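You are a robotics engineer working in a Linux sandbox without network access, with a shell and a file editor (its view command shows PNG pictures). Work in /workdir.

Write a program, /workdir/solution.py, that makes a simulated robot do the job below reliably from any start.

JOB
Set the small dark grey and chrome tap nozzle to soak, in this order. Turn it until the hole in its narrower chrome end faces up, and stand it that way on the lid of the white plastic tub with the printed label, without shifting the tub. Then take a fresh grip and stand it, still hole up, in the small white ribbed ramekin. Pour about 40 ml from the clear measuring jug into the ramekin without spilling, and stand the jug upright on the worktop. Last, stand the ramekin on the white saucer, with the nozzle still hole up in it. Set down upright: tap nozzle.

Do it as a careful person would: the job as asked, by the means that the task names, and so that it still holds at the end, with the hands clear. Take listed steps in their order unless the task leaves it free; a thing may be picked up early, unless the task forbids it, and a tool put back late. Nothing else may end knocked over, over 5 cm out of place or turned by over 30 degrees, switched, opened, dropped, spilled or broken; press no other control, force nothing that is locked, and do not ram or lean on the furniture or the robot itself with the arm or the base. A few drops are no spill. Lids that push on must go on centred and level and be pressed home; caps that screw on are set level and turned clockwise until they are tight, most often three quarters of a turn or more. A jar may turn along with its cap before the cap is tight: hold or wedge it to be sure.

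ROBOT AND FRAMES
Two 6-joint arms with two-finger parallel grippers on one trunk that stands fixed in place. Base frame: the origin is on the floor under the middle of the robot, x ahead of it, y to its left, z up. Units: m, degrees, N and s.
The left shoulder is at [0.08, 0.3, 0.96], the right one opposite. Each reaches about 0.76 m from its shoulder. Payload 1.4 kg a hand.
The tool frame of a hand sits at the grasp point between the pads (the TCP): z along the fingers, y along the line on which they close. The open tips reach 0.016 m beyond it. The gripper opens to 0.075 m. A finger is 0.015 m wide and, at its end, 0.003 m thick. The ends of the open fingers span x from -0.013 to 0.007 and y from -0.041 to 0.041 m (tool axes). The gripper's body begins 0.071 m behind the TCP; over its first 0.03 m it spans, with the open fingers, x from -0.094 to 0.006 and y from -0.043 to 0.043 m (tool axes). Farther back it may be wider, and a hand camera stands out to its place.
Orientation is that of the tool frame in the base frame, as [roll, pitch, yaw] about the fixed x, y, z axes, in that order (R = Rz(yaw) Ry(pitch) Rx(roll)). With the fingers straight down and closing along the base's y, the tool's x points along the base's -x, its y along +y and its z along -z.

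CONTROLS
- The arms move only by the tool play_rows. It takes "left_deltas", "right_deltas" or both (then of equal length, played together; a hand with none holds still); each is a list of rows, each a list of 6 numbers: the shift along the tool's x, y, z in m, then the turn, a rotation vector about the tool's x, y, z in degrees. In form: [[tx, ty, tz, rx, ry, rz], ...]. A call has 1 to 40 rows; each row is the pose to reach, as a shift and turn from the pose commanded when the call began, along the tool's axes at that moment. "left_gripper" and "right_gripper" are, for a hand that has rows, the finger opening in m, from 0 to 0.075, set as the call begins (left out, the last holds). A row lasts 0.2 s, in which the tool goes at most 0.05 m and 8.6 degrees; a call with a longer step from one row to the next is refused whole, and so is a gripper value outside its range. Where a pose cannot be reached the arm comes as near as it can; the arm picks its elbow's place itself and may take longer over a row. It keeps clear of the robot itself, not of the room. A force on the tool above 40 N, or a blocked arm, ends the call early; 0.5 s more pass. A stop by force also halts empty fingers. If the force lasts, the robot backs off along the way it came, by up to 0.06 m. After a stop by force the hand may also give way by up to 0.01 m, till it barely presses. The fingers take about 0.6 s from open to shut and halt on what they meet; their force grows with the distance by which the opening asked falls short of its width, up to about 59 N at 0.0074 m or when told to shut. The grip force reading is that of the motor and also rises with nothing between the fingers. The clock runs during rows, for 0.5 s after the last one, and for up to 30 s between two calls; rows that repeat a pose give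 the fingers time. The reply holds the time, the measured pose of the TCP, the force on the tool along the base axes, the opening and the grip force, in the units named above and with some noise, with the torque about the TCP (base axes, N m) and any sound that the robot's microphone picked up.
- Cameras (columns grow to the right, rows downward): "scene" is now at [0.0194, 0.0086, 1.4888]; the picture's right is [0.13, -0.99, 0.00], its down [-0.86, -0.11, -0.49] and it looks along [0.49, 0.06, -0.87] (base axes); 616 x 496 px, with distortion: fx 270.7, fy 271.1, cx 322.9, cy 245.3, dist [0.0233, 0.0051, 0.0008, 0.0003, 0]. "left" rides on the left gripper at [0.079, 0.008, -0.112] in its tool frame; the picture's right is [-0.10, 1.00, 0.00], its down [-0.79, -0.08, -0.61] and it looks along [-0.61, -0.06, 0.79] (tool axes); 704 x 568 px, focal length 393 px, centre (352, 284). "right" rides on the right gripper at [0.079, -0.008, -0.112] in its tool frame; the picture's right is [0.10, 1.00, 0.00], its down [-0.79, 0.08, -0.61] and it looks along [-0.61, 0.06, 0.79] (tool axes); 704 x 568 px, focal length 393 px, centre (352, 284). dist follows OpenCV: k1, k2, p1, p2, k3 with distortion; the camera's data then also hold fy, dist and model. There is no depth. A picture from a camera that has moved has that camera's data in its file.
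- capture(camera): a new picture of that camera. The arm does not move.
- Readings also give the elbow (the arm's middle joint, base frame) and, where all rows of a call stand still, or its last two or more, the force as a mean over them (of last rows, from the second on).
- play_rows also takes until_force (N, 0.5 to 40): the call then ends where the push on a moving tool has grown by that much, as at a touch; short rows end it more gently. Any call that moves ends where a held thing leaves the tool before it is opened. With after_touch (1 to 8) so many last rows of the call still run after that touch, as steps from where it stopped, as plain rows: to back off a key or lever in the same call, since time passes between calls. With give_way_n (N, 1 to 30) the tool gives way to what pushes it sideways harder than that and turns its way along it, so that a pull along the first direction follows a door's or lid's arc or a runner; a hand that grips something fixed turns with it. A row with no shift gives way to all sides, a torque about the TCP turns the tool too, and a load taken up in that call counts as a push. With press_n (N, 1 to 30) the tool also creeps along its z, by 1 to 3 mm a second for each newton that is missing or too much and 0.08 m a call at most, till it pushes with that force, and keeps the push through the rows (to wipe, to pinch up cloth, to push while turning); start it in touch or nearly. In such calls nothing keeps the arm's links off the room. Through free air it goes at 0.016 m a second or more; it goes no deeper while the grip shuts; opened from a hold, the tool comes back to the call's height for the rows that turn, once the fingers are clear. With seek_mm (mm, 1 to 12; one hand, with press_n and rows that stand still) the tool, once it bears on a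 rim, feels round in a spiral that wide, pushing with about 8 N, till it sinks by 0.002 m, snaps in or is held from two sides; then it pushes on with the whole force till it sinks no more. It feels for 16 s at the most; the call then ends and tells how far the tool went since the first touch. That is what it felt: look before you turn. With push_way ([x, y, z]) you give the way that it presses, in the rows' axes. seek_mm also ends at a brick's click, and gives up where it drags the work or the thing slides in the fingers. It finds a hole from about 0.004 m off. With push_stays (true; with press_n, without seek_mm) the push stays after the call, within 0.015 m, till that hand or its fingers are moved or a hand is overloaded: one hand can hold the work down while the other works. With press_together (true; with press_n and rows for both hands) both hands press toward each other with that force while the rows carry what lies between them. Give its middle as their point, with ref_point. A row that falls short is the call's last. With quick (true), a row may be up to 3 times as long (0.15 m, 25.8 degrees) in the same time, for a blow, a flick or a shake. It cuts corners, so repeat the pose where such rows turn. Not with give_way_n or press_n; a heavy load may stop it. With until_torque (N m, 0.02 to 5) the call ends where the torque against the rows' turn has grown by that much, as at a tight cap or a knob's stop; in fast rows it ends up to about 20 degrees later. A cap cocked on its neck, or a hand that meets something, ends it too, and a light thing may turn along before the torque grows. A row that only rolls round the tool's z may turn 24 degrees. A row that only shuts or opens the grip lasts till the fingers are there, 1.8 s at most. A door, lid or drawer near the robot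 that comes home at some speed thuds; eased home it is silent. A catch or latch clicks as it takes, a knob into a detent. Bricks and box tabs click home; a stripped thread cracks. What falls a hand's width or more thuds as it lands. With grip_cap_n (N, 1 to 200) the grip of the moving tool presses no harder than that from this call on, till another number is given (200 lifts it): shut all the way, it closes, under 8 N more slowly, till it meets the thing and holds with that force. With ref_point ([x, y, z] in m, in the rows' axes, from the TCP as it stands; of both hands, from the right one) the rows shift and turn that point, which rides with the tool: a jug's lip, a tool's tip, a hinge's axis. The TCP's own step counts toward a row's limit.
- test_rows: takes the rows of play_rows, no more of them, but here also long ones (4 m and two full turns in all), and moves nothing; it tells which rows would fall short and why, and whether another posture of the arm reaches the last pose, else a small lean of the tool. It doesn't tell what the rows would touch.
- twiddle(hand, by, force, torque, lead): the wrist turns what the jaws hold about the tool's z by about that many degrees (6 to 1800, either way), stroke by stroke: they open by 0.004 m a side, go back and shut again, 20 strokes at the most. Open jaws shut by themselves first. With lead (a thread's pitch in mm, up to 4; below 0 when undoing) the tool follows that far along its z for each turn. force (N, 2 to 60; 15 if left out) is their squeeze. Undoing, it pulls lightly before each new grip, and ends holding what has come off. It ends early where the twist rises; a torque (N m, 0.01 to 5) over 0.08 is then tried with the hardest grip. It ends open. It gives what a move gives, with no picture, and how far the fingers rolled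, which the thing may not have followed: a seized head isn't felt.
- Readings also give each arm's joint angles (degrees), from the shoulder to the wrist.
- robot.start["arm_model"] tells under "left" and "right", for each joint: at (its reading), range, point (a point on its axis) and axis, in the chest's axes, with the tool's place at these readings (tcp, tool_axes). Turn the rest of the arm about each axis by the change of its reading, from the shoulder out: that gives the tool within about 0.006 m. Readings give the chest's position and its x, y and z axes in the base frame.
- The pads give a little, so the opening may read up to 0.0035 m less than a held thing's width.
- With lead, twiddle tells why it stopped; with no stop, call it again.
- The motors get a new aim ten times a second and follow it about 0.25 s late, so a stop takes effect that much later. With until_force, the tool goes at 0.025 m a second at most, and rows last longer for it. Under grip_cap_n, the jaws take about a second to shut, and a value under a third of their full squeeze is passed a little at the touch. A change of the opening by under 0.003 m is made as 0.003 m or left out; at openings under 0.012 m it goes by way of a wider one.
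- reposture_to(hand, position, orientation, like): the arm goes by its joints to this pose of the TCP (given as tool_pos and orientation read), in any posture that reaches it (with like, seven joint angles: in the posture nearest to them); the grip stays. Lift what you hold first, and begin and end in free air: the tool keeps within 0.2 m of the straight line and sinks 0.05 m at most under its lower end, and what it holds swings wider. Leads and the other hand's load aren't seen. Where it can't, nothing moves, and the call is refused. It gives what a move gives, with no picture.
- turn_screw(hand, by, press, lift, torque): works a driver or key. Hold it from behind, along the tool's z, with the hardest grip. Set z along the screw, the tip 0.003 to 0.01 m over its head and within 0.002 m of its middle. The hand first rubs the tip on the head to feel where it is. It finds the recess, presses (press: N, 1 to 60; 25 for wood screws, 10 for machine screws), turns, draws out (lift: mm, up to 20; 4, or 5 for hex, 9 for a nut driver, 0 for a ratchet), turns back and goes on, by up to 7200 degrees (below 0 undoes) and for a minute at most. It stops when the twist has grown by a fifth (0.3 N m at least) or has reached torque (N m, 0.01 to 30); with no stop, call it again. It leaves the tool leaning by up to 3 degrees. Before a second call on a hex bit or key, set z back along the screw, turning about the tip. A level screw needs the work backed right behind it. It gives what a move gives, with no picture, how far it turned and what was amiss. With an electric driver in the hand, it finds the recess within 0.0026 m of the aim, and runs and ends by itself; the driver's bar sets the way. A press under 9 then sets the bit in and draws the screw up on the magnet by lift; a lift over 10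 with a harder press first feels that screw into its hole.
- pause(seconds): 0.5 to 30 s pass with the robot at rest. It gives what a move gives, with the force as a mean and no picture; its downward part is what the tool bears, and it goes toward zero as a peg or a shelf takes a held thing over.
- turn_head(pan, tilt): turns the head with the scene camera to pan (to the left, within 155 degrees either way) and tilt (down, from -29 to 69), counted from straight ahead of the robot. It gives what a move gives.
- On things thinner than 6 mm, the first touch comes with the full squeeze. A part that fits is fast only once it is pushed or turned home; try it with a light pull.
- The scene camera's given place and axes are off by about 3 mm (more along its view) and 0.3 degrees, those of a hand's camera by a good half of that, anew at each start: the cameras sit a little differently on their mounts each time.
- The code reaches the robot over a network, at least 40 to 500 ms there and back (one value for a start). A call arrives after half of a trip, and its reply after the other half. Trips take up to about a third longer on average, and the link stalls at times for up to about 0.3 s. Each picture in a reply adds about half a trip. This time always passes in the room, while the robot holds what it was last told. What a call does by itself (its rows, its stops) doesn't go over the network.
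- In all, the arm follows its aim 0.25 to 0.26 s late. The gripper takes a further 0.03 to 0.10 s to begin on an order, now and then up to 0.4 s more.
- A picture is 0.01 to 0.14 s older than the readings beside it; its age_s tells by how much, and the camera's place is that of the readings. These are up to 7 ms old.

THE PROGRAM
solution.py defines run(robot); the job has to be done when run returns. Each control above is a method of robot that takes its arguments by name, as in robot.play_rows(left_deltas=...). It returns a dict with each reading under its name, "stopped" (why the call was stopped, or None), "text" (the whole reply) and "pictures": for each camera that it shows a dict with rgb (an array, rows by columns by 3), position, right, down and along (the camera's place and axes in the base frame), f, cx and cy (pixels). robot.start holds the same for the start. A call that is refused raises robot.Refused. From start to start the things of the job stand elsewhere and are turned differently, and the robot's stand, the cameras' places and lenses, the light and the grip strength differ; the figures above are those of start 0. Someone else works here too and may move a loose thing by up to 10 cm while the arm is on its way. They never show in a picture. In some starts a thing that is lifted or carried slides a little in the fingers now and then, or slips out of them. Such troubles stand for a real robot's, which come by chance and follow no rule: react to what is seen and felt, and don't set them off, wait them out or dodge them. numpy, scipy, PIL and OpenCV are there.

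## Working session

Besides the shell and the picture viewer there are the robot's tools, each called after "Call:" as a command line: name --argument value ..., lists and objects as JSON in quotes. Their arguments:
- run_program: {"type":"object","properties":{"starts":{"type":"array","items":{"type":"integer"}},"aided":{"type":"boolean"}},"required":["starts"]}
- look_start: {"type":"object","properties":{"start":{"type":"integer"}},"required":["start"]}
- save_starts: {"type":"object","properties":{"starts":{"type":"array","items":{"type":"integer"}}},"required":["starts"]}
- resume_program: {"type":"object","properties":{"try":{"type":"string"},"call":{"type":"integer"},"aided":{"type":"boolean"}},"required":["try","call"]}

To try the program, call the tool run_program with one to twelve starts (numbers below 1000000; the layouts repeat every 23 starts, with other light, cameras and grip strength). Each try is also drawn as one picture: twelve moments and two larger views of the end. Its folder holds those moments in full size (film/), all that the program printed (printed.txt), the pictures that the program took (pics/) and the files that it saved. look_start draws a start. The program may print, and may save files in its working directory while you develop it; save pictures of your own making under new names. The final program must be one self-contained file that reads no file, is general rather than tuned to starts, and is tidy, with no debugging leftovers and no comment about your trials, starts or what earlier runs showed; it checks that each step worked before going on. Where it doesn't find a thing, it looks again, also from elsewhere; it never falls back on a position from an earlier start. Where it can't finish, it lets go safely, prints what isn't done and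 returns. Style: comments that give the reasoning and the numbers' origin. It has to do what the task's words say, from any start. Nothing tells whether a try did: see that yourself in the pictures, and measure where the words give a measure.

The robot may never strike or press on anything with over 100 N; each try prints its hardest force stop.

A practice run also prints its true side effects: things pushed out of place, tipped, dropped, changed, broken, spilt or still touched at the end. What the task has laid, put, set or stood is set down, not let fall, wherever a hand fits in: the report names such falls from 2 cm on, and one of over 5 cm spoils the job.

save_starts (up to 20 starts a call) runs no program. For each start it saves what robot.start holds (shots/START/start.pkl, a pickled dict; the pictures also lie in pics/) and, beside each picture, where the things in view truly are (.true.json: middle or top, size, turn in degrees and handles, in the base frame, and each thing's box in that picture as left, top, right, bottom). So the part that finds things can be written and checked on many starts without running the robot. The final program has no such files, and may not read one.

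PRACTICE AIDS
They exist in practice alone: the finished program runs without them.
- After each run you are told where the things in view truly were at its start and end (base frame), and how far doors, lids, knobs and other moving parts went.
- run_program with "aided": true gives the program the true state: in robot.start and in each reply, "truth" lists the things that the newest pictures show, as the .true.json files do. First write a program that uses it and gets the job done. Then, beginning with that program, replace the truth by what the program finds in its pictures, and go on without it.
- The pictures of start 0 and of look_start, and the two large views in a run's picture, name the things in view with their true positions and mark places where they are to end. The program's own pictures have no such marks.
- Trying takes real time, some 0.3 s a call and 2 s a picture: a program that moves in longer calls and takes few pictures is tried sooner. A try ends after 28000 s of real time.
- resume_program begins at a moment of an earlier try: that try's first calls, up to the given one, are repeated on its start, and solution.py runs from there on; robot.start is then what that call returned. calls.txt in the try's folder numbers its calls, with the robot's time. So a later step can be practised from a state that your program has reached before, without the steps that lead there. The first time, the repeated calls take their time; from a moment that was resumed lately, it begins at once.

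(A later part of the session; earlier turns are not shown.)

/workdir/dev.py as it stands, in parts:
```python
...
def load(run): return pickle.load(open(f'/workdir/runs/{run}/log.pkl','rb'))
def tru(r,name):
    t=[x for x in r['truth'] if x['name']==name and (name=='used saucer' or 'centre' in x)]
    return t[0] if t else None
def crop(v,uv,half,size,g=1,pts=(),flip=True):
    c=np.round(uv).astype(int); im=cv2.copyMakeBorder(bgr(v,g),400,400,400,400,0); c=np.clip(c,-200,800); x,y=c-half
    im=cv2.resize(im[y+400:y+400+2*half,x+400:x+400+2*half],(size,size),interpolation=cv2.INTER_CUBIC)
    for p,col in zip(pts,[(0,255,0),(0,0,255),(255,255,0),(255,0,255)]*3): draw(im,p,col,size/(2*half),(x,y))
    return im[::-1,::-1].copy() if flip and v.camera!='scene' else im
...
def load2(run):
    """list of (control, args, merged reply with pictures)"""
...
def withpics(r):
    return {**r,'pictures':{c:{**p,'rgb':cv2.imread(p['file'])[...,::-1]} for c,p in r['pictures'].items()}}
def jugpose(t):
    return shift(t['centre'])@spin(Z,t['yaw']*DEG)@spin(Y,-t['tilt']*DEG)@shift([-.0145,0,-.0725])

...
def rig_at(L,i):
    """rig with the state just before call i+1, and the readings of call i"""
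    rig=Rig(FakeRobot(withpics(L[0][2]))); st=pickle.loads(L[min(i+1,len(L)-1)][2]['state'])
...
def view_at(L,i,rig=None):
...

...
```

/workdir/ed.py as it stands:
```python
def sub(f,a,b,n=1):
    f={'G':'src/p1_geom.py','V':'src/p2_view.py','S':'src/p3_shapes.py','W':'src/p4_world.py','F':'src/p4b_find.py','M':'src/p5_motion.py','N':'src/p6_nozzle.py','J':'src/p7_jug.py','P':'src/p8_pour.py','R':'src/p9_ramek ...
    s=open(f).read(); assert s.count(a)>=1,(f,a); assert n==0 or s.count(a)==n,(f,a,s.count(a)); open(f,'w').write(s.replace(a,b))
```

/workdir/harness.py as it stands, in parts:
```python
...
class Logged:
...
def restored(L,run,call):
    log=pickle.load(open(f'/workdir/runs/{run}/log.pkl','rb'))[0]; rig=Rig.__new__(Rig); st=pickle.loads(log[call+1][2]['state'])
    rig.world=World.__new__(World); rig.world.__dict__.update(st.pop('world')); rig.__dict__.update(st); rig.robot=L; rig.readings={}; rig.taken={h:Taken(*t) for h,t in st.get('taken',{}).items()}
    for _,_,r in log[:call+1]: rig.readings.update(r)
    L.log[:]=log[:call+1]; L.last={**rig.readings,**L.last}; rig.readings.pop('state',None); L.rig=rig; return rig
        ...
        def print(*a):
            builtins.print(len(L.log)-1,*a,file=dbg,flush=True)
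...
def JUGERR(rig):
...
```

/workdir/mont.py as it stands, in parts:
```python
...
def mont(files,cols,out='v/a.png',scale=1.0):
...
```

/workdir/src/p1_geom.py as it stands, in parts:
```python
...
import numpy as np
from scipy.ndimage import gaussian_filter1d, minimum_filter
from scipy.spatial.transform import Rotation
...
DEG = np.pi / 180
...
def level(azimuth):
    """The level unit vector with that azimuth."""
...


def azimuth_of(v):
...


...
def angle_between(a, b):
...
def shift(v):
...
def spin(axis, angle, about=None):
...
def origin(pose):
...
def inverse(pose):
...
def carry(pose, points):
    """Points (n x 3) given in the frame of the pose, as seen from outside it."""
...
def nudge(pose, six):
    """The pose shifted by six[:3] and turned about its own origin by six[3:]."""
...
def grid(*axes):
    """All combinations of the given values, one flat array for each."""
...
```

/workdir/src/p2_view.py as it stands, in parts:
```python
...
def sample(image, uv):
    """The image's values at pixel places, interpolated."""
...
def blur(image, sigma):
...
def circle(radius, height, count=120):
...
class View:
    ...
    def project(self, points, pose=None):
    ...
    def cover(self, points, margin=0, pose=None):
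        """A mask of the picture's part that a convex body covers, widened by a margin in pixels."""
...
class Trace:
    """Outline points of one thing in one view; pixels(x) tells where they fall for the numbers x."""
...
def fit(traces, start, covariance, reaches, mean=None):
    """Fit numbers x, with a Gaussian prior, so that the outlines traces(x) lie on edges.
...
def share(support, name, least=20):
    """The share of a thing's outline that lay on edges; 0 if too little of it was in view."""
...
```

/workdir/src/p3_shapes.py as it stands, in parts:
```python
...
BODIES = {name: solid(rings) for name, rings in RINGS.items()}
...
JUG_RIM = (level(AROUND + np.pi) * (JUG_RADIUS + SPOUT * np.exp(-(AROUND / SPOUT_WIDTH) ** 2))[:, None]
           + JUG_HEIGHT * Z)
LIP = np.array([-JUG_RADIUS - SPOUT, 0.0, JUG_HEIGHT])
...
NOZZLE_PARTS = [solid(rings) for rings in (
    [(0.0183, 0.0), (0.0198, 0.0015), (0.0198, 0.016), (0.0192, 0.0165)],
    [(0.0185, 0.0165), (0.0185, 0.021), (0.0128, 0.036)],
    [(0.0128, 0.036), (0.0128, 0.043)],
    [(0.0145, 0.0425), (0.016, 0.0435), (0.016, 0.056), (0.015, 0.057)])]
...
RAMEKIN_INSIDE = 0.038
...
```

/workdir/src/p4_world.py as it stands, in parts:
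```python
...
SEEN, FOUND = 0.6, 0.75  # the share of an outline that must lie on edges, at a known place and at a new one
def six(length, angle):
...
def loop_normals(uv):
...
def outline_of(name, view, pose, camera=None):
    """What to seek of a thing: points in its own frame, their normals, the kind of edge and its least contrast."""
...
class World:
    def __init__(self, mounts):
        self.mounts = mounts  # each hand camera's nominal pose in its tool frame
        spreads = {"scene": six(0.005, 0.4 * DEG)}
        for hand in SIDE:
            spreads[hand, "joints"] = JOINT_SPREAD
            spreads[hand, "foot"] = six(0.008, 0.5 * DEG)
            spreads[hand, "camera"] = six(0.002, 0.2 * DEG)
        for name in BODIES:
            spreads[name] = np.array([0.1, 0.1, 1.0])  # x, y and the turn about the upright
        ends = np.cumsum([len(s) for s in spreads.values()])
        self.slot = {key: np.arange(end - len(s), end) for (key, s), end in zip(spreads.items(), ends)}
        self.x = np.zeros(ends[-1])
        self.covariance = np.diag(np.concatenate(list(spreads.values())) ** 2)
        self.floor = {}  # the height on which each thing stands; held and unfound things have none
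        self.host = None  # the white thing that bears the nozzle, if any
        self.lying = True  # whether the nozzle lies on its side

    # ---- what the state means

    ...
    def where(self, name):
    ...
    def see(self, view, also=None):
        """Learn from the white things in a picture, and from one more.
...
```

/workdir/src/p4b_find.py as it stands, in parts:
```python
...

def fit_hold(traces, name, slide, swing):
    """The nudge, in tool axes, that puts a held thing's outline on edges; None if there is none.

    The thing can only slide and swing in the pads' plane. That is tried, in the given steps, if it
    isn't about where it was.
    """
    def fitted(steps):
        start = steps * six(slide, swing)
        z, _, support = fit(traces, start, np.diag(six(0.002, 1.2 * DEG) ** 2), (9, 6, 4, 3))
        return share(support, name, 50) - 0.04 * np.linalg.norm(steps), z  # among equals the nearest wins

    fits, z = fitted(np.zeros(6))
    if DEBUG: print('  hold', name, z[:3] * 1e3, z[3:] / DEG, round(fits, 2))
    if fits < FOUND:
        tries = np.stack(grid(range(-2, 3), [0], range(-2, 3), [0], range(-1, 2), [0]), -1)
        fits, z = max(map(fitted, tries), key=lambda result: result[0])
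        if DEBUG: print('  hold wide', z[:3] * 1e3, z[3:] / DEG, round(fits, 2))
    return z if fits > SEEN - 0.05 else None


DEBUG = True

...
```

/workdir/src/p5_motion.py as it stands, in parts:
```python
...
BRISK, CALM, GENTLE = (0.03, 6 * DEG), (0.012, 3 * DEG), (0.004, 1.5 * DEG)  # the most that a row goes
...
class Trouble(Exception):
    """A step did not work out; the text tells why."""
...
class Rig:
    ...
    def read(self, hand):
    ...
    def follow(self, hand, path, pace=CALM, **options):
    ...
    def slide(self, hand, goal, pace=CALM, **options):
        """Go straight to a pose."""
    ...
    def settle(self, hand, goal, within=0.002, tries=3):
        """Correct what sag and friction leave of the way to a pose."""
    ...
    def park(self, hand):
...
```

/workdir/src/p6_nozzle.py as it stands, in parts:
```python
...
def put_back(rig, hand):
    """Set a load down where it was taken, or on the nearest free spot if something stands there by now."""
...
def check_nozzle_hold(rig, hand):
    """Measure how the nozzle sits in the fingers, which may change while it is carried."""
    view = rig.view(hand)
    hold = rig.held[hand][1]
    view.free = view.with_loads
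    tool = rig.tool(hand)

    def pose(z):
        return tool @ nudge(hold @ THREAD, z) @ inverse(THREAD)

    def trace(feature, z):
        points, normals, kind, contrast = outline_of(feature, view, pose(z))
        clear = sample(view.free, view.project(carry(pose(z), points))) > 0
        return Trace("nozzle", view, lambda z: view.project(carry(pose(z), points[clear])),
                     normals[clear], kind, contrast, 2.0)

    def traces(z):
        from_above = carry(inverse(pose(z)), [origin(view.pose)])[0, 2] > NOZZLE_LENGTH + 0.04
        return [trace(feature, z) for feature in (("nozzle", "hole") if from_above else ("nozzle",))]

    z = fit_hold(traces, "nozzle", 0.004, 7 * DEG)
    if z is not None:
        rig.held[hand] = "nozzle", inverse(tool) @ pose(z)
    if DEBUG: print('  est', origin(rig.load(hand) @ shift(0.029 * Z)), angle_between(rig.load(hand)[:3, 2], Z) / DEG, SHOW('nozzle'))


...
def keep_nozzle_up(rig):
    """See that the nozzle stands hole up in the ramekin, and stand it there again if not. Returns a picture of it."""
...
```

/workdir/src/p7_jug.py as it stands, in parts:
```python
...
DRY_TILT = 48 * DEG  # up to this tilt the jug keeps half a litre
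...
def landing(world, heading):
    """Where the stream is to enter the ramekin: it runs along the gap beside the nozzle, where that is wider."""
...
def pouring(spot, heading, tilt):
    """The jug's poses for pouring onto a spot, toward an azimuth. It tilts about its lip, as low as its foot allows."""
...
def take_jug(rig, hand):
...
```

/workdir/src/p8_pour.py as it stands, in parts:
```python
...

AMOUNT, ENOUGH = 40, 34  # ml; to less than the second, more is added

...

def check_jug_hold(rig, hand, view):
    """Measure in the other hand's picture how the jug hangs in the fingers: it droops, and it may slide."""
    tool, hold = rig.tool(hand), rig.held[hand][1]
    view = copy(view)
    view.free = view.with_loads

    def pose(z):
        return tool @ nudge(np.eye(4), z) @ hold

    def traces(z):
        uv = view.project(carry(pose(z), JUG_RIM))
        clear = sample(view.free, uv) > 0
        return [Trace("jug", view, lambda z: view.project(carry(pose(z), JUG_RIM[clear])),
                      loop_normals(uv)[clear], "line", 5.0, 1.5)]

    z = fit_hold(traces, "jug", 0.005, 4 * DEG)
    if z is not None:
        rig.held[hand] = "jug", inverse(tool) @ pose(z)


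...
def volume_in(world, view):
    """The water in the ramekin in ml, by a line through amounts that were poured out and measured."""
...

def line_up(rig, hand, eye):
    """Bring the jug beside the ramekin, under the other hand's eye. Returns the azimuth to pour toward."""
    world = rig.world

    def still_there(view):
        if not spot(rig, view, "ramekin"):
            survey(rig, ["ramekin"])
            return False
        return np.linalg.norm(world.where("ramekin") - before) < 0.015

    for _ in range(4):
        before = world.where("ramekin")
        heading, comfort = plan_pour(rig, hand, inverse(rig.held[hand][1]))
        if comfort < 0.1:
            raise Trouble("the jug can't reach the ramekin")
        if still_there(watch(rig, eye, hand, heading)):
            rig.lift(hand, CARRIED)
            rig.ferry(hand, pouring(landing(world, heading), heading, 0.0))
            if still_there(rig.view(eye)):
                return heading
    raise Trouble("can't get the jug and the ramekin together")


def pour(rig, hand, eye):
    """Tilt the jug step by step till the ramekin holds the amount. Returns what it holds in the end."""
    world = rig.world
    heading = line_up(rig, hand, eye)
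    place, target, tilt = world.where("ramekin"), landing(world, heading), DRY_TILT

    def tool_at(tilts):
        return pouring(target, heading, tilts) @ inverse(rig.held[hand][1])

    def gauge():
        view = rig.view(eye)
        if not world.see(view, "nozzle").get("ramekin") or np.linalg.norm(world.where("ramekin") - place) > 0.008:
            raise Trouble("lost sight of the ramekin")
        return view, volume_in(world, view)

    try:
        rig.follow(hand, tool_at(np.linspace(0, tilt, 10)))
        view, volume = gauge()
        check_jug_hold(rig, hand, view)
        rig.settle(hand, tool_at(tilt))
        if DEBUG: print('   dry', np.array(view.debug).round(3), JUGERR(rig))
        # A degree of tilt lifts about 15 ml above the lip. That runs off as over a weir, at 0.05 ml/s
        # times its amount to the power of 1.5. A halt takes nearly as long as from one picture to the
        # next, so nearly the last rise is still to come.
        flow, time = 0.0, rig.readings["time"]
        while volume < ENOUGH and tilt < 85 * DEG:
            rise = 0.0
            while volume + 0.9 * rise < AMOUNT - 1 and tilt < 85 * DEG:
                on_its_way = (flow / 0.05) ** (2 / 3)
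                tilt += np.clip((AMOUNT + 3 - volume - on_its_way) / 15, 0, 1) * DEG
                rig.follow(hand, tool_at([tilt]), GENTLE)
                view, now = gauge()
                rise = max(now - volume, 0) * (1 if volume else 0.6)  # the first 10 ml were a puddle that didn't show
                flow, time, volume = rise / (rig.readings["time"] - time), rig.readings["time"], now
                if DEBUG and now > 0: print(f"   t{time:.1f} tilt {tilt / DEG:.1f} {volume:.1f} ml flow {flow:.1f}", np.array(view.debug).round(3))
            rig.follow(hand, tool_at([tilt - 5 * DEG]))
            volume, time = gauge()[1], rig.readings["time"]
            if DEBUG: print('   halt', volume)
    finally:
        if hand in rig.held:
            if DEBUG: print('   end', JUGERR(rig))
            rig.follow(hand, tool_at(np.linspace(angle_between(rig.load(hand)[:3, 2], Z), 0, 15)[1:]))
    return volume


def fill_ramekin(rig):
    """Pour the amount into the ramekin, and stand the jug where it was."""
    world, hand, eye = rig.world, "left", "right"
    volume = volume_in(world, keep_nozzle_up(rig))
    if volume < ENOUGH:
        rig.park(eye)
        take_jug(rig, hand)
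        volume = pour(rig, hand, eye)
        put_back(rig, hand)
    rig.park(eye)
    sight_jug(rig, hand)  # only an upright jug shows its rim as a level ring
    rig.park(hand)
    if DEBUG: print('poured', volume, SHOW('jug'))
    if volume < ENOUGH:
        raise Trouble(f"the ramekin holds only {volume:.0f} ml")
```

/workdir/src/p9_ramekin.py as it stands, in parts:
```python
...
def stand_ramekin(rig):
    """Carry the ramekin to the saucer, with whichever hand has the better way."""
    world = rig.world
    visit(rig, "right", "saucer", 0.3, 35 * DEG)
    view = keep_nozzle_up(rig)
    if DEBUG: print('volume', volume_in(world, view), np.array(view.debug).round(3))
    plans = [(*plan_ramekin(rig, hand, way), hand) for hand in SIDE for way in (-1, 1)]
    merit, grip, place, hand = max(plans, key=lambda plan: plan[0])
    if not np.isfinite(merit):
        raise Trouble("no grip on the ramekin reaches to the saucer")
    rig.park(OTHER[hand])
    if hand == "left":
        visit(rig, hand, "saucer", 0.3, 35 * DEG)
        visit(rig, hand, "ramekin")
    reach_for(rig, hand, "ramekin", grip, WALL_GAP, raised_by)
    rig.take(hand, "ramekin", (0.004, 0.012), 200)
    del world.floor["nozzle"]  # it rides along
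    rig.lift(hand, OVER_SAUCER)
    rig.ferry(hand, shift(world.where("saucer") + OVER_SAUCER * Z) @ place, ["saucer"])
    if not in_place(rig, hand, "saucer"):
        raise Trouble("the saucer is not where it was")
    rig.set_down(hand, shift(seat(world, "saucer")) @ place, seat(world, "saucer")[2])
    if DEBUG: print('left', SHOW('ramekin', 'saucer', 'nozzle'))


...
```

View /workdir/v/a.png

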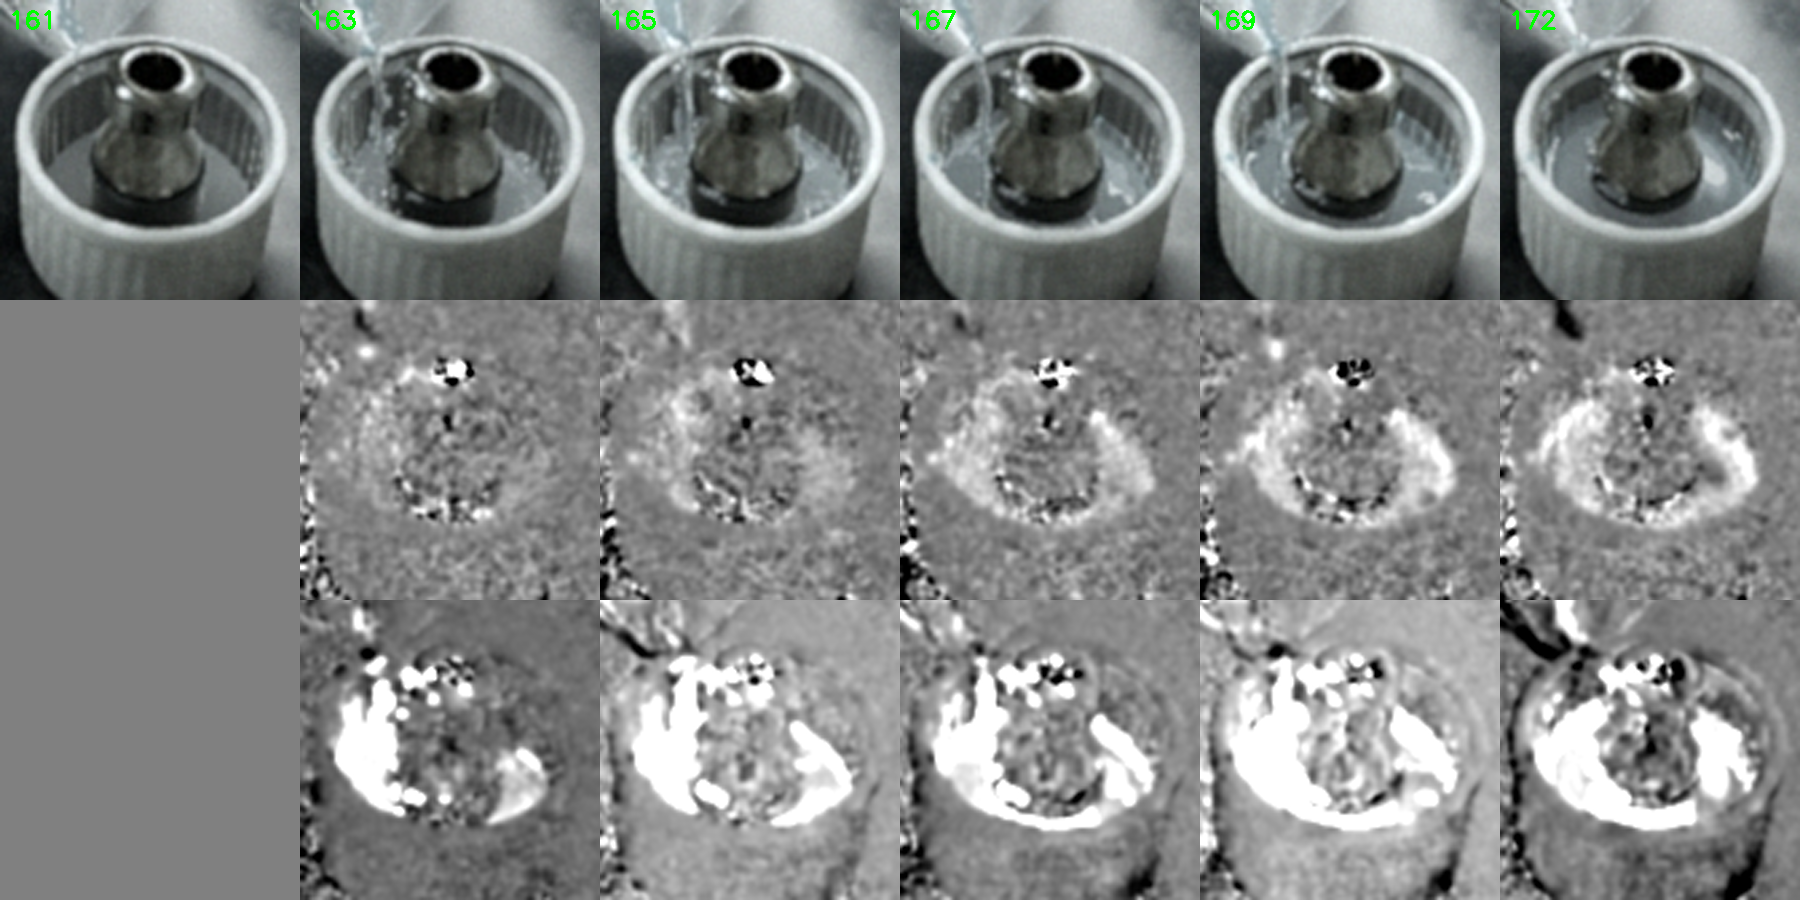

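```bash
cd /workdir && cat > t66.py <<'EOF'
import numpy as np
rng=np.random.default_rng(0)
def sim(step1,gain,extra,goal,low,first_step):
    on=rng.uniform(60,70); k=rng.uniform(.035,.075); slope=rng.uniform(12,18); rtt=rng.uniform(.05,.65); cpu=rng.uniform(.3,.8); seen=rng.uniform(8,22)
    S=dict(t=0.,th=56.,V=0.)
    def adv(T,th=None,dur=.2,delay=.25):
        a=S['th']; n=int(T/.02)
        for i in range(n):
            if th is not None: S['th']=a+(th-a)*np.clip((i*.02-delay)/dur,0,1)
            S['V']+=k*max((S['th']-on)*slope-S['V'],0)**1.5*.02
        S['t']+=n*.02
    tilt=56;V=0;t0=0;n=0;flow=0;tops=-1;wet=0
    while V<low:
      tops+=1; rise=0; first=True
      while V+gain*rise<goal:
        st=np.clip((40+extra-V-(flow/.05)**(2/3))/15,0,(first_step if wet==1 else step1) if wet else 1); adv(cpu+rtt/2)
        tilt+=st
        adv(.7+.4*first,tilt+rng.normal(0,.2)*(st>.1),.2+.4*first)
        first=False
        t=S['t']; adv(max(rtt-.07,0)); wet+=S['V']>.5; m=S['V']+rng.normal(0,1.5) if S['V']>seen else rng.uniform(0,15)*(wet>0)*rng.integers(2); adv(rtt+.07)
        rise=min(max(m-V,0),15*step1*1.2); flow=rise/(t-t0); t0=t; V=m; n+=wet>0
      adv(cpu+rtt/2); adv(2,tilt-6,.6); V=S['V']+rng.normal(0,.7); t0=S['t']
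    return S['V'],n,tops
for a in [(1,.9,3,39,34,1),(.5,.9,3,39,34,.5),(.5,.9,3,39,36,.5),(.5,.9,5,39,36,.5),(.5,1.2,5,40,36,.5),(.4,1.2,5,40,36,.4),(.4,1.2,8,40,36,.4),(.3,1.2,8,40,36,.3),(.3,1.2,99,40,36,.3),(.4,1.3,99,40,36,.4)]:
    r=np.array([sim(*a) for _ in range(400)]); print(a,np.percentile(r[:,0],[0,2,16,50,84,98,100]).round(1),r[:,1:].mean(0).round(2))
EOF
python3 t66.py
```

```text
(1, 0.9, 3, 39, 34, 1) [32.9 34.1 35.9 38.7 41.8 44.4 48.5] [5.44 0.2 ]
(0.5, 0.9, 3, 39, 34, 0.5) [33.3 34.5 36.1 38.5 40.9 43.6 44.9] [7.5  0.06]
(0.5, 0.9, 3, 39, 36, 0.5) [35.  36.  37.3 39.1 41.1 44.3 46.3] [7.65 0.2 ]
(0.5, 0.9, 5, 39, 36, 0.5) [35.2 35.9 37.5 39.4 42.  45.1 48.3] [7.38 0.14]
(0.5, 1.2, 5, 40, 36, 0.5) [34.8 35.9 37.1 39.3 42.  44.7 46.2] [7.18 0.25]
(0.4, 1.2, 5, 40, 36, 0.4) [34.5 36.  37.5 39.3 41.9 44.5 47.4] [8.13 0.21]
(0.4, 1.2, 8, 40, 36, 0.4) [35.3 35.9 37.8 40.  43.1 46.5 50.4] [7.73 0.18]
(0.3, 1.2, 8, 40, 36, 0.3) [35.  36.2 37.7 39.9 42.5 45.2 47.2] [9.16 0.1 ]
(0.3, 1.2, 99, 40, 36, 0.3) [35.1 36.2 37.9 40.6 43.4 46.9 50.4] [9.07 0.11]
(0.4, 1.3, 99, 40, 36, 0.4) [35.3 36.  37.7 40.5 45.  48.3 53.3] [7.46 0.2 ]
```

```bash
cd /workdir && cat > t67.py <<'EOF'
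# pour steps: change against dry, level, jug fit
from dev import *
import dev
for s in sys.argv[1:]:
    run=glob.glob(f'runs/*_start{s}')[-1][5:]; L,_=load2(run); txt=open(f'runs/{run}/dbg.txt').read().split('\n')
    a=[int(l.split()[0]) for l in txt if ' dry ' in l][0]; b=[int(l.split()[0]) for l in txt if ' end jug' in l][0]
    I=[i for i in range(a-4,b+1) if L[i][0]=='capture']; out=[]; lips=[]; ref=None
    for i in I:
        rig,v=view_at(L,i); W=rig.world; W.see(v,'nozzle'); vol=volume_in(W,v)
        lg=np.log(blur(v.grey,1)+5); ref=lg if ref is None else ref
        R=W.pose('ramekin'); m=v.free&v.cover(carry(R,circle(RAMEKIN_INSIDE,.046)),-2)&v.cover(carry(R,circle(RAMEKIN_INSIDE,.012)))
        for part in NOZZLE_PARTS: m&=1-v.cover(carry(W.pose('nozzle'),part[::4]),2)
        body=v.free&v.cover(carry(R,BODIES['ramekin'][::4]),-2)&(1-v.cover(carry(R,circle(RAMEKIN_INSIDE,.046)),2))
        d=lg-ref; ch=np.mean(np.abs(d[m>0]-np.median(d[body>0]))>.15); ref=lg
        tool,hold=rig.tool('left'),rig.held['left'][1]; u=copy(v); u.free=v.with_loads
        pose=lambda z: tool@nudge(np.eye(4),z)@hold
        def traces(z):
            uv = u.project(carry(pose(z), JUG_RIM)); clear = sample(u.free, uv) > 0
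            return [Trace("jug", u, lambda z: u.project(carry(pose(z), JUG_RIM[clear])), loop_normals(uv)[clear], "line", 5.0, 1.5)]
        t0=time.time(); z,_,sup=fit(traces,np.zeros(6),np.diag(six(0.002, 1.2 * DEG) ** 2), (9, 6, 4, 3)); dt=time.time()-t0
        lips.append(f"{share(sup,'jug',50):.2f}/{np.linalg.norm(carry(pose(z),[LIP])-carry(pose(0*z),[LIP]))*1e3:.0f}"[1:])
        out.append(f"{ch:.2f}"[1:]+(f"({v.debug[0]:.0f},{v.debug[1]*1e3:.0f})" if i>b-14 else ''))
    print(s,' '.join(out[1:])); print('    ',' '.join(lips[1::2]),round(dt,2))
EOF
python3 t67.py 106 107 109 110 111 112 113 114 115 116 100 101 102 103 104 105
```

```text
106 .22 .00 .00 .00 .00 .00 .00 .00 .00 .00 .00 .00 .00 .00 .00 .00 .00 .00 .00 .00 .00 .00 .37(12,14) .46(15,84) .00(17,81) .24(19,110) .19(20,130) .22(22,119) .35(23,103)
     .71/7 .71/1 .68/1 .68/0 .67/2 .70/1 .59/1 .63/1 .63/1 .61/1 .62/1 .51/3 .51/3 .55/1 .52/4 0.01
107 .12 .00 .00 .00 .00 .00 .00 .00 .00 .00 .00 .00 .00 .00 .00 .01 .00(12,17) .00(13,12) .75(12,15) .18(17,14) .26(18,25) .20(23,37) .25(25,37)
     .77/5 .69/1 .70/1 .77/3 .79/2 .90/2 .87/2 .77/3 .76/2 .75/2 .73/1 .73/3 0.01
109 .42 .00 .00 .00 .00 .00 .00 .00 .00 .00 .00 .00 .00 .00 .00 .00 .00 .00 .00 .00 .00(12,7) .00(12,13) .00(12,8) .36(12,30) .11(15,34) .00(19,51) .01(22,64)
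     .77/9 .72/6 .73/7 .75/7 .80/7 .70/7 .69/7 .74/6 .70/7 .63/6 .68/6 .58/7 .65/7 .60/5 0.01
110 .08 .00 .00 .00 .00 .00 .00 .00 .00 .00 .00 .00 .00 .00 .00 .00 .00(15,7) .00(12,9) .41(12,11) .37(12,29) .02(15,32) .09(20,51) .09(22,66)
     .90/5 .91/0 .89/0 .80/0 .81/2 .78/2 .83/0 .82/0 .79/1 .68/1 .83/1 .74/1 0.01
111 .00 .00 .00 .00 .00 .00 .00 .00 .00 .00 .00 .00 .00 .00 .00 .00 .00 .00 .00 .06(23,7) .71(12,18) .33(13,35) .12(15,40) .03(19,61) .11(21,66) .13(24,85)
     .84/1 .77/2 .71/1 .74/1 .72/1 .73/2 .81/2 .80/2 .76/1 .68/1 .65/1 .70/2 .70/3 0.01
112 .50 .00 .00 .00 .00 .00 .00 .00 .00 .00 .00 .00 .00 .00 .00 .00 .00 .00 .00 .27(33,13) .31(13,52) .13(17,88) .04(19,100) .06(21,103) .05(22,122) .23(23,107)
     .74/3 .71/2 .67/2 .73/1 .68/1 .74/5 .76/4 .62/1 .63/3 .77/5 .67/4 .71/4 .75/5 0.01
113 .53 .00 .00 .00 .00 .00 .00 .00 .00 .00 .00 .00 .00 .00 .00 .00 .00 .00 .00(38,8) .14(13,12) .38(13,20) .29(15,27) .09(14,34) .10(22,42) .27(25,51)
     .82/3 .78/3 .70/1 .66/1 .69/2 .72/2 .71/2 .66/2 .65/2 .69/1 .68/2 .68/3 .66/3 0.01
114 .27 .00 .00 .00 .00 .00 .00 .00 .00 .00 .00 .00 .00 .00 .00 .00 .00 .00 .00 .17(12,12) .48(12,20) .36(16,34) .19(19,48) .27(20,69) .23(22,75) .20(23,83)
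     .74/5 .80/2 .75/2 .66/2 .64/1 .74/3 .65/2 .64/3 .59/3 .57/3 .50/1 .70/3 .63/4 0.01
115 .67 .00 .01 .00 .00 .00 .00 .01 .00 .01 .01 .00 .00 .01 .00 .00 .00 .00 .00 .01 .00(31,6) .00(24,5) .23(29,3) .49(12,58) .22(15,82) .09(19,118) .31(22,106)
     .38/0 .70/3 .63/3 .76/4 .83/4 .75/2 .68/4 .57/5 .60/1 .60/1 .66/2 .65/2 .72/2 .60/2 0.01
116 .67 .00 .00 .00 .00 .00 .00 .00 .00 .00 .00 .00 .00 .00 .00 .00 .00 .00 .00 .00 .02 .26(22,11) .73(12,66) .12(15,67) .20(19,91) .20(20,88) .08(21,110) .57(24,87)
     .66/7 .57/0 .66/1 .65/1 .61/1 .57/2 .69/2 .60/2 .68/2 .64/3 .68/1 .64/4 .64/3 .59/5 0.01
100 .44 .00 .00 .00 .00 .00 .00 .00 .00 .00 .00 .00 .00 .00(12,8) .00(12,3) .05(12,9) .16(12,7) .32(13,32) .13(16,41) .17(22,62)
     .78/5 .72/1 .70/1 .72/1 .68/2 .70/3 .66/3 .66/3 .60/4 .71/3 0.01
101 .00 .00 .00 .00 .00 .00 .00 .00 .00 .00 .00 .00 .00(40,8) .00(40,10) .09(12,11) .88(14,29) .33(16,50) .14(20,60) .02(22,53)
     .84/1 .76/1 .77/1 .69/1 .66/4 .57/3 .57/4 .63/4 .59/5 .64/6 0.01Traceback (most recent call last):
  File "/workdir/t67.py", line 6, in <module>
    a=[int(l.split()[0]) for l in txt if ' dry ' in l][0]; b=[int(l.split()[0]) for l in txt if ' end jug' in l][0]
      ~~~~~~~~~~~~~~~~~~~~~~~~~~~~~~~~~~~~~~~~~~~~~~~~^^^
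IndexError: list index out of range
```

```bash
cd /workdir && cat > x.py <<'EOF'
from ed import sub
s=open('src/p8_pour.py').read()
a=s.index('def check_jug_hold'); b=s.index("def line_up")
s=s[:a]+'''def measure_jug_hold(rig, hand, view, enough):
    """How the jug hangs in the fingers by the other hand's picture: it droops, and it may slide."""
    tool, hold = rig.tool(hand), rig.held[hand][1]
    view = copy(view)
    view.free = view.with_loads

    def pose(z):
        return tool @ nudge(np.eye(4), z) @ hold

    def traces(z):
        uv = view.project(carry(pose(z), JUG_RIM))
        clear = sample(view.free, uv) > 0
        return [Trace("jug", view, lambda z: view.project(carry(pose(z), JUG_RIM[clear])),
                      loop_normals(uv)[clear], "line", 5.0, 1.5)]

    return inverse(tool) @ pose(fit_hold(traces, "jug", 0.005, 4 * DEG, enough))


def inside_ramekin(world, view):
    """A mask of what shows through the ramekin's opening, less the nozzle."""
    shown = view.free & view.cover(carry(world.pose("ramekin"), circle(RAMEKIN_INSIDE, 0.046)), -1)
    for part in NOZZLE_PARTS:
        shown &= 1 - view.cover(carry(world.pose("nozzle"), part[::4]), 2)
    return shown


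def stirred(world, view, earlier):
    """Whether the ramekin's floor has changed between two pictures, as it does with the first millilitre."""
    change = np.log((blur(view.grey, 1) + 5) / (blur(earlier.grey, 1) + 5))
    floor = inside_ramekin(world, view) & view.cover(carry(world.pose("ramekin"), circle(RAMEKIN_INSIDE, 0.012)))
    exposure = np.median(change[view.cover(carry(world.pose("ramekin"), BODIES["ramekin"][::4])) > floor])
    return np.sum(np.abs(change[floor > 0] - exposure) > 0.15) > 0.04 * floor.sum()  # grain alone reaches 0.02


def water_in(world, view, wet):
    """The water in the ramekin in ml. It is bluish, which makes a step in colour on the far inner wall."""
    ramekin = world.where("ramekin")
    around = azimuth_of(ramekin - origin(view.pose)) + np.arange(-70, 71, 2) * DEG
    heights = np.arange(0.008, 0.044, 0.00025)  # from the floor up
    uv = view.project(ramekin + RAMEKIN_INSIDE * level(around) + heights[:, None, None] * Z)
    red, _, blue = np.moveaxis(sample(view.rgb, uv) + 5, -1, 0)
    shown = sample(inside_ramekin(world, view).astype(np.float32), uv) > 0.99
    window = np.repeat([1, -1], 16) / 16  # 4 mm below a height less 4 mm above it
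    steps = sliding_window_view(np.log(blue / red), 32, 0) @ window
    valid = sliding_window_view(shown, 32, 0).all(-1)
    response = (steps * valid).sum(1) / np.maximum(valid.sum(1), 6)
    # The floor's edge makes a step too, so the highest good one counts. A dry wall gives up to 0.014.
    least = max(0.02 if wet else 0.032, 0.7 * response.max())
    found = np.flatnonzero((response > least) & (response == maximum_filter1d(response, 17)))
    if DEBUG: view.debug = heights[response.argmax() + 16] * 1e3, response.max(), heights[found + 16] * 1e3
    # From height to amount by a line through amounts that were poured out and measured.
    return max(heights[found[-1] + 16] - 0.0118, 0) * 3840 if len(found) else 0.0


'''+s[b:]
a=s.index('def pour('); b=s.index("def fill_ramekin")
s=s[:a]+'''def pour(rig, hand, eye):
    """Tilt the jug step by step till the ramekin holds the amount."""
    world = rig.world
    heading = line_up(rig, hand, eye)
    place, target, tilt = world.where("ramekin"), landing(world, heading), DRY_TILT
    running = False

    def tool_at(tilts):
        return pouring(target, heading, tilts) @ inverse(rig.held[hand][1])

    def gauge(earlier=None):
        """Take a picture; learn from it how much water has run, and whether the lip is still in its place."""
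        nonlocal running
        view = rig.view(eye)
        if not world.see(view, "nozzle").get("ramekin") or np.linalg.norm(world.where("ramekin") - place) > 0.008:
            raise Trouble("lost sight of the ramekin")
        running = running or earlier is not None and stirred(world, view, earlier)
        world.water = water_in(world, view, running or world.water > 0)
        # Only a clear slide counts, and only as a shift: a scatter in the tilt would upset the flow.
        hold = rig.held[hand][1]
        slid = (carry(measure_jug_hold(rig, hand, view, SEEN), [LIP]) - carry(hold, [LIP]))[0]
        if np.linalg.norm(slid) > 0.005:
            rig.held[hand] = "jug", shift(slid) @ hold
            if DEBUG: print('   slid', slid * 1e3, JUGERR(rig))
        return view

    try:
        rig.follow(hand, tool_at(np.linspace(0, tilt, 10)))
        rig.held[hand] = "jug", measure_jug_hold(rig, hand, rig.view(eye), FOUND)
        rig.settle(hand, tool_at(tilt))
        view = gauge()
        if DEBUG: print('   dry', view.debug, JUGERR(rig))
        # A degree of tilt lifts about 15 ml above the lip. That runs off as over a weir, at 0.05 ml/s
        # times its amount to the power of 1.5. A halt takes about as long as from one picture to the
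        # next, so the last rise is to come once more.
        while world.water < ENOUGH and tilt < 85 * DEG:
            rise = flow = 0.0
            while world.water + rise < AMOUNT - 0.5 and tilt < 85 * DEG:
                before, time = world.water, rig.readings["time"]
                on_its_way = (flow / 0.05) ** (2 / 3)
                tilt += np.clip((AMOUNT + 4 - before - on_its_way) / 15, 0, 0.5 if running or before else 1) * DEG
                rig.follow(hand, tool_at([tilt]), GENTLE)
                view = gauge(view)
                rise = np.clip(world.water - before, 0, 10)  # more is a level that has just begun to show
                flow = rise / (rig.readings["time"] - time)
                if DEBUG and running: print(f"   t{time:.1f} tilt {tilt / DEG:.1f} {world.water:.1f} ml flow {flow:.1f}", view.debug)
            rig.follow(hand, tool_at([tilt - 5 * DEG]))
            view = gauge()
            if DEBUG: print('   halt', world.water)
    finally:
        if hand in rig.held:
            if DEBUG: print('   end', JUGERR(rig))
            rig.follow(hand, tool_at(np.linspace(angle_between(rig.load(hand)[:3, 2], Z), 0, 15)[1:]))


'''+s[b:]
open('src/p8_pour.py','w').write(s)
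sub('P','''    volume = volume_in(world, keep_nozzle_up(rig))
    if volume < ENOUGH:
        rig.park(eye)
        take_jug(rig, hand)
        volume = pour(rig, hand, eye)
        put_back(rig, hand)
''','''    if world.water < ENOUGH:
        keep_nozzle_up(rig)
        rig.park(eye)
        take_jug(rig, hand)
        pour(rig, hand, eye)
        put_back(rig, hand)
''')
sub('P',"print('poured', volume,","print('poured', world.water,")
sub('P','''    if volume < ENOUGH:
        raise Trouble(f"the ramekin holds only {volume:.0f} ml")''','''    if world.water < ENOUGH:
        raise Trouble(f"the ramekin holds only {world.water:.0f} ml")''')
sub('P','AMOUNT, ENOUGH = 40, 34','AMOUNT, ENOUGH = 40, 35')
sub('R',"volume_in(world, view), np.array(view.debug).round(3)","water_in(world, view, True), view.debug",2)
sub('W','''        self.lying = True  # whether the nozzle lies on its side
''','''        self.lying = True  # whether the nozzle lies on its side
        self.water = 0.0  # ml in the ramekin
''')
sub('G','from scipy.ndimage import gaussian_filter1d, minimum_filter','from numpy.lib.stride_tricks import sliding_window_view\nfrom scipy.ndimage import gaussian_filter1d, maximum_filter1d, minimum_filter')
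s=open('src/p4b_find.py').read()
a=s.index('def fit_hold'); b=s.index("DEBUG = True")
s=s[:a]+'''def fit_hold(traces, name, slide, swing, enough=FOUND):
    """The nudge, in tool axes, that puts a held thing's outline on edges; zero if there is none.

    The thing can only slide and swing in the pads' plane. That is tried, in the given steps, if not
    enough of it fits about where it was.
    """
    def fitted(steps):
        start = steps * six(slide, swing)
        z, _, support = fit(traces, start, np.diag(six(0.002, 1.2 * DEG) ** 2), (9, 6, 4, 3))
        return share(support, name, 50) - 0.03 * np.linalg.norm(steps), z  # among equals the nearest wins

    fits, z = fitted(np.zeros(6))
    if DEBUG and enough == FOUND: print('  hold', name, z[:3] * 1e3, z[3:] / DEG, round(fits, 2))
    if fits < enough:
        tries = np.stack(grid(range(-3, 4), [0], range(-3, 4), [0], range(-2, 3), [0]), -1)
        fits, z = max(map(fitted, tries), key=lambda result: result[0])
        if DEBUG: print('  hold wide', z[:3] * 1e3, z[3:] / DEG, round(fits, 2))
    return z * (fits > 0.55)


'''+s[b:]
open('src/p4b_find.py','w').write(s)
sub('N','''    z = fit_hold(traces, "nozzle", 0.004, 7 * DEG)
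    if z is not None:
        rig.held[hand] = "nozzle", inverse(tool) @ pose(z)
''','''    rig.held[hand] = "nozzle", inverse(tool) @ pose(fit_hold(traces, "nozzle", 0.004, 7 * DEG))
''')
EOF
python3 x.py; sed -i "s/rig.world.__dict__.update(st.pop('world')); rig.__dict__/rig.world.__dict__.update(st.pop('world')); rig.__dict__/" dev.py; sed -i "s/rig.world=World.__new__(World); rig.world.__dict__/rig.world=World.__new__(World); rig.world.water=0.; rig.world.__dict__/" harness.py
cat > t68.py <<'EOF'
from dev import *
import dev
for s in sys.argv[1:]:
    run=glob.glob(f'runs/*_start{s}')[-1][5:]; L,_=load2(run); txt=open(f'runs/{run}/dbg.txt').read().split('\n')
    a=[int(l.split()[0]) for l in txt if ' dry ' in l][0]; b=[int(l.split()[0]) for l in txt if ' end jug' in l][0]
    I=[i for i in range(a+1,b+1) if L[i][0]=='capture']; out=[]; last=None; wet=False; T=[]
    for i in I:
        rig,v=view_at(L,i); W=rig.world; t0=time.time(); W.see(v,'nozzle'); wet=wet or last is not None and stirred(W,v,last); last=v; vol=water_in(W,v,True)
        dev.DEBUG=0; h=measure_jug_hold(rig,'left',v,SEEN); dev.DEBUG=1; T.append(time.time()-t0); sl=np.linalg.norm(carry(h,[LIP])-carry(rig.held['left'][1],[LIP]))*1e3
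        out.append(('w' if wet else '')+f'{vol:.0f}'+(f'[{sl:.0f}]' if sl>5 else ''))
    print(s,' '.join(out),np.percentile(T,[50,100]).round(2))
EOF
python3 t68.py 106 107 109 110 111 112 113 114 115 116 100 101 103 104 105
```

```text
106 0 0 0 0 0 0 0 0 0 0 0 0 0 0 0 0 0 0 0 0 0[5] w0 w11 w18 w26 w31 w38 w41[6] [0.35 3.14]
107 0 0 0 0 0 0 0 1 1 0 0 0 0 0 0 0 0 w0 w0 w25 w41 w51 [0.34 0.35]
109 0 0[6] 0[7] 0[7] 0[7] 0[7] 0[7] 0[7] 0[7] 0[7] 0[7] 0[7] 0[7] 0[6] 0[6] 0[7] 0[7] 0[6] 0[6] 0[6] 0[6] 0[6] w2[7] w10[7] w27[7] w38 [0.35 3.73]
110 0 0 0 0 0 0 0 0 0 0 0 0 0 0 0 0 0 w0 w1 w13 w32 w40 [0.32 0.46]
111 0 0 0 0 0 0 0 0 0 0 0 0 0 0 0 0 0 0 0 w0 w0 w6 w12 w26 w36 w46 [0.36 0.38]
112 0 0 0 0 0 0 0 0 0 0 0 0 0 0 0 0 0 0 w0 w3 w19 w27 w33[5] w37[5] w43[7] [0.36 0.67]
113 0 0 0 0 0 0 0 0 0 0 0 0 0 0 0 0 0 0 w0 w3 w13 w22 w39 w49 [0.38 0.49]
114 0 0 0 0 0 0 0 0 0 0 0 0 0 0 0 0 0 0 w0 w1 w15 w27 w32 w39 w44 [0.37 3.72]
115 0 0 0 0 0 0 0 0 0 0 0 0 0 0[6] 0 0[8] 0 0 0 0 0 w0 w1 w12 w27 w37 [0.36 3.42]
116 0 0 0 0 0 0 0 0 0 0 0 0 0 0 0 0 0 0 0 0 w0 w1 w12 w26 w31[8] w36 w45 [0.36 3.47]
100 0 0 0 0 0 0 0 0 0 0 0 0 0 0 w0 w0 w3 w16 w37 [0.37 0.47]
101 0 0 0 0 0 0 0 0 0 0 0 0 0 0 w0 w7 w14 w31 w38[6] [0.36 3.6 ]
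103 0 0 0 0 0 0 0 0 0 0 0 0 0 0 w0 w1 w21 w34 w41 [0.37 3.29]
104 0 0 0 0 0 0 0 0 0 0 0 0 0 0 0 0 w0 w3 w21 w33 w37 [0.37 0.49]
105 0 108 108 0 0 0 0 0 0 0 0 108 108 0 108 w1 w18 w30 w36 [0.36 3.15]
```

```bash
cd /workdir && cat > t69.py <<'EOF'
from dev import *
import dev
for s in sys.argv[1:]:
    run=glob.glob(f'runs/*_start{s}')[-1][5:]; L,_=load2(run); txt=open(f'runs/{run}/dbg.txt').read().split('\n')
    a=[int(l.split()[0]) for l in txt if ' dry ' in l][0]; b=[int(l.split()[0]) for l in txt if ' end jug' in l][0]
    I=[i for i in range(a+1,b+1) if L[i][0]=='capture']; out=[]
    for i in I[-7::2]:
        rig,v=view_at(L,i); W=rig.world; W.see(v,'nozzle'); dev.DEBUG=0; h=measure_jug_hold(rig,'left',v,.45); T=rig.tool('left'); E=rig.load('left')
        R=spin(Z,-azimuth_of(-E[:3,0]))[:3,:3]; lip=carry(E,[LIP])[0]
        t=tru(L[i][2],'measuring jug'); r=tru(L[i][2],'ramekin')
        tl=carry(jugpose(t),[LIP])[0]-(r['centre']-W.where('ramekin'))*[1,1,0] if t and r else lip*0
        out.append(f"{(R@(carry(T@h,[LIP])[0]-lip)*1e3).round().astype(int)}v{(R@(tl-lip)*1e3).round().astype(int)}")
    print(s,'  '.join(out))
EOF
python3 t69.py 106 107 109 110 111 112 113 114 115 116 100 101 103 104 105
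```

```text
106 [0 0 0]v[-1 -1  0]  [0 0 0]v[-1 -2 -2]  [1 1 0]v[ 2 -2  1]  [0 0 0]v[ 2 -2  0]
107 [ 1 -1  1]v[-2 -4 -1]  [ 1 -1  0]v[-2 -4 -1]  [ 0 -1  1]v[-2 -3  0]  [ 2 -2  0]v[ 0  0 -1]
109 [-2  5 -1]v[-5  4 -4]  [-2  6 -1]v[-5  4 -3]  [-3  6  1]v[-6  6 -2]  [1 5 1]v[-4  6 -4]
110 [-1 -1 -1]v[-2 -1  0]  [ 0  0 -1]v[-3 -3 -2]  [-1  0 -1]v[-2 -3  0]  [ 0 -1  0]v[0 1 1]
111 [1 0 2]v[ 0 -4  2]  [1 0 2]v[ 0 -4  1]  [0 0 2]v[-1 -4  1]  [4 0 3]v[ 1 -3  1]
112 [ 3 -1  3]v[ 0 -6  1]  [ 3 -2  2]v[ 0 -6 -2]  [ 4 -1  2]v[ 1 -7 -1]  [ 6 -2  2]v[ 2 -5  0]
113 [ 0 -1  0]v[-3 -6 -2]  [ 1 -2  0]v[-4 -8 -3]  [ 2 -2  2]v[-3 -7 -2]  [ 2 -2 -1]v[ 0 -5 -2]
114 [ 2 -1  3]v[-3 -4  0]  [ 1 -1  2]v[-3 -3 -1]  [ 2 -1  2]v[-2 -6  0]  [-1  3  0]v[ 0 -1  0]
115 [0 0 2]v[ -2 -12   0]  [ 1 -1  2]v[ -1 -11   1]  [-2 -1  0]v[ -2 -11   0]  [1 0 1]v[ -1 -10  -1]
116 [ 2 -1  2]v[ 0 -4  0]  [ 3 -1  3]v[ 0 -5 -1]  [4 0 5]v[ 0 -3  0]  [ 3 -1  1]v[ 3 -3  0]
100 [ 2 -2  1]v[-1 -6 -1]  [ 2 -2  1]v[-1 -7  0]  [ 2 -2  1]v[-1 -5 -2]  [ 2 -2  1]v[ 0 -7 -1]
101 [-2  2 -2]v[ 1 -2  0]  [-1  2 -3]v[ 1 -4 -2]  [-3  3 -1]v[ 1 -2  1]  [-4  4 -2]v[ 1 -3  0]
103 [ 2 -1  0]v[ 2 -6 -1]  [1 0 0]v[ 1 -6  1]  [2 0 0]v[ 2 -5  1]  [2 0 0]v[ 2 -5  1]
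104 [ 1 -3 -1]v[-1 -5 -3]  [ 1 -3 -2]v[-1 -9 -2]  [ 0 -2 -1]v[-2 -6 -2]  [ 0 -2  0]v[-2 -6 -2]
105 [ 2 -1  1]v[  0 -13   0]  [ 0 -1  0]v[ -2 -14   0]  [0 0 0]v[ -1 -15   0]  [0 0 1]v[ -1 -15   0]
```

```bash
cd /workdir && cat > x.py <<'EOF'
from ed import sub
sub('P','''        world.water = water_in(world, view, running or world.water > 0)
''','''        reading = water_in(world, view, running or world.water > 0)
        world.water = reading if earlier is None else max(reading, world.water)  # ripples may spoil a reading
''')
sub('P','measure_jug_hold(rig, hand, view, SEEN)','measure_jug_hold(rig, hand, view, 0.45)')
sub('P','np.linalg.norm(slid) > 0.005','np.linalg.norm(slid) > 0.006')
sub('P','heights = np.arange(0.008, 0.044, 0.00025)  # from the floor up','heights = np.arange(0.008, 0.04, 0.00025)  # from the floor up')
EOF
python3 x.py; grep -n "hold nozzle\|hold wide\|  est" runs/023_start1{09,13,15}/dbg.txt | cut -c1-170; cat > t70.py <<'EOF'
from dev import *
import dev
ims=[]
for a in sys.argv[1:]:
    run,i=a.split(':'); i=int(i); run=glob.glob(f'runs/*_start{run}')[-1][5:] if '_' not in run else run; L,_=load2(run); rig=rig_at(L,i-1); r=withpics(L[i][2]); rig.robot.capture=lambda camera:r
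    E0=rig.load('right'); t0=time.time(); check_nozzle_hold(rig,'right'); t=tru(L[i][2],'tap nozzle'); print(a,t['centre'],t['tilt'],round(time.time()-t0,1))
    v=rig.view('right'); pts=[v.project(carry(E,outline_of('nozzle',v,E)[0])) for E in (rig.load('right'),E0)]
    ims.append(crop(v,v.project([origin(E0@shift(.029*Z))])[0],130,450,.7,pts))
mont(ims,4)
EOF
```

```text
runs/023_start109/dbg.txt:7:30   hold nozzle [-1.6923 -0.2623 -0.4643] [-0.1154  3.1095 -0.3379] 0.73
runs/023_start109/dbg.txt:8:30   hold wide [-0.7075 -0.1443 -2.7624] [-0.0302  4.8939 -0.0832] 0.82
runs/023_start109/dbg.txt:9:30   est [ 0.528  -0.1298  1.0241] 4.130691866820216 nozzle:[0.536, -0.138, 1.017] y-81 t4
runs/023_start109/dbg.txt:20:59   hold nozzle [ 1.917  -0.0427  0.495 ] [-0.2717  0.0391  0.1627] 0.79
runs/023_start109/dbg.txt:21:59   est [0.416  0.0451 0.9357] 0.47450096468814384 nozzle:[0.423, 0.042, 0.933] y-57 t1
runs/023_start113/dbg.txt:6:30   hold nozzle [ 0.9195 -0.8633 -0.7907] [-0.3276  0.2225 -1.2485] 0.66
runs/023_start113/dbg.txt:7:30   hold wide [ 1.9814 -0.6581 -3.3368] [-0.6782 -0.5759 -2.5275] 0.68
runs/023_start113/dbg.txt:8:30   est [ 0.3813 -0.1831  1.0275] 2.9678247421565533 nozzle:[0.383, -0.182, 1.025] y42 t9
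runs/023_start113/dbg.txt:18:61   hold nozzle [-1.0126  1.4149  1.9887] [0.2641 0.5632 0.7474] 0.54
runs/023_start113/dbg.txt:19:61   hold wide [ 3.4924 -0.0973  0.0488] [-0.1949 -1.9601 -0.5365] 0.88
runs/023_start113/dbg.txt:20:61   est [ 0.3807 -0.1788  1.0271] 2.5166802437813254 nozzle:[0.381, -0.181, 1.025] y-72 t3
runs/023_start113/dbg.txt:31:90   hold nozzle [ 0.8951  0.0078 -2.8999] [-0.3836 -0.6533  0.3129] 0.9
runs/023_start113/dbg.txt:32:90   est [ 0.4144 -0.0349  0.9397] 0.6974407443877914 nozzle:[0.417, -0.035, 0.936] y-47 t0
runs/023_start115/dbg.txt:12:47   hold nozzle [ 1.2234 -0.7348  0.4436] [-0.0905  0.6386 -0.1776] 0.44
runs/023_start115/dbg.txt:13:47   hold wide [ 1.6177 -0.825   0.7767] [-0.1719  7.5305 -0.277 ] 0.48
runs/023_start115/dbg.txt:14:47   est [ 0.4834 -0.0866  1.0243] 0.6887488615168263 nozzle:[0.495, -0.095, 1.017] y-73 t20
runs/023_start115/dbg.txt:25:77   hold nozzle [-2.2979 -0.1371 -0.9337] [-0.1526  0.226   0.0925] 0.86
runs/023_start115/dbg.txt:26:77   est [0.4194 0.0848 0.9393] 0.535049853358612 nozzle:[0.422, 0.086, 0.937] y-48 t0
runs/023_start115/dbg.txt:47:147   hold wide [12.1577 -2.018   1.4256] [ 0.4363 -0.8306  2.2271] 0.73
```

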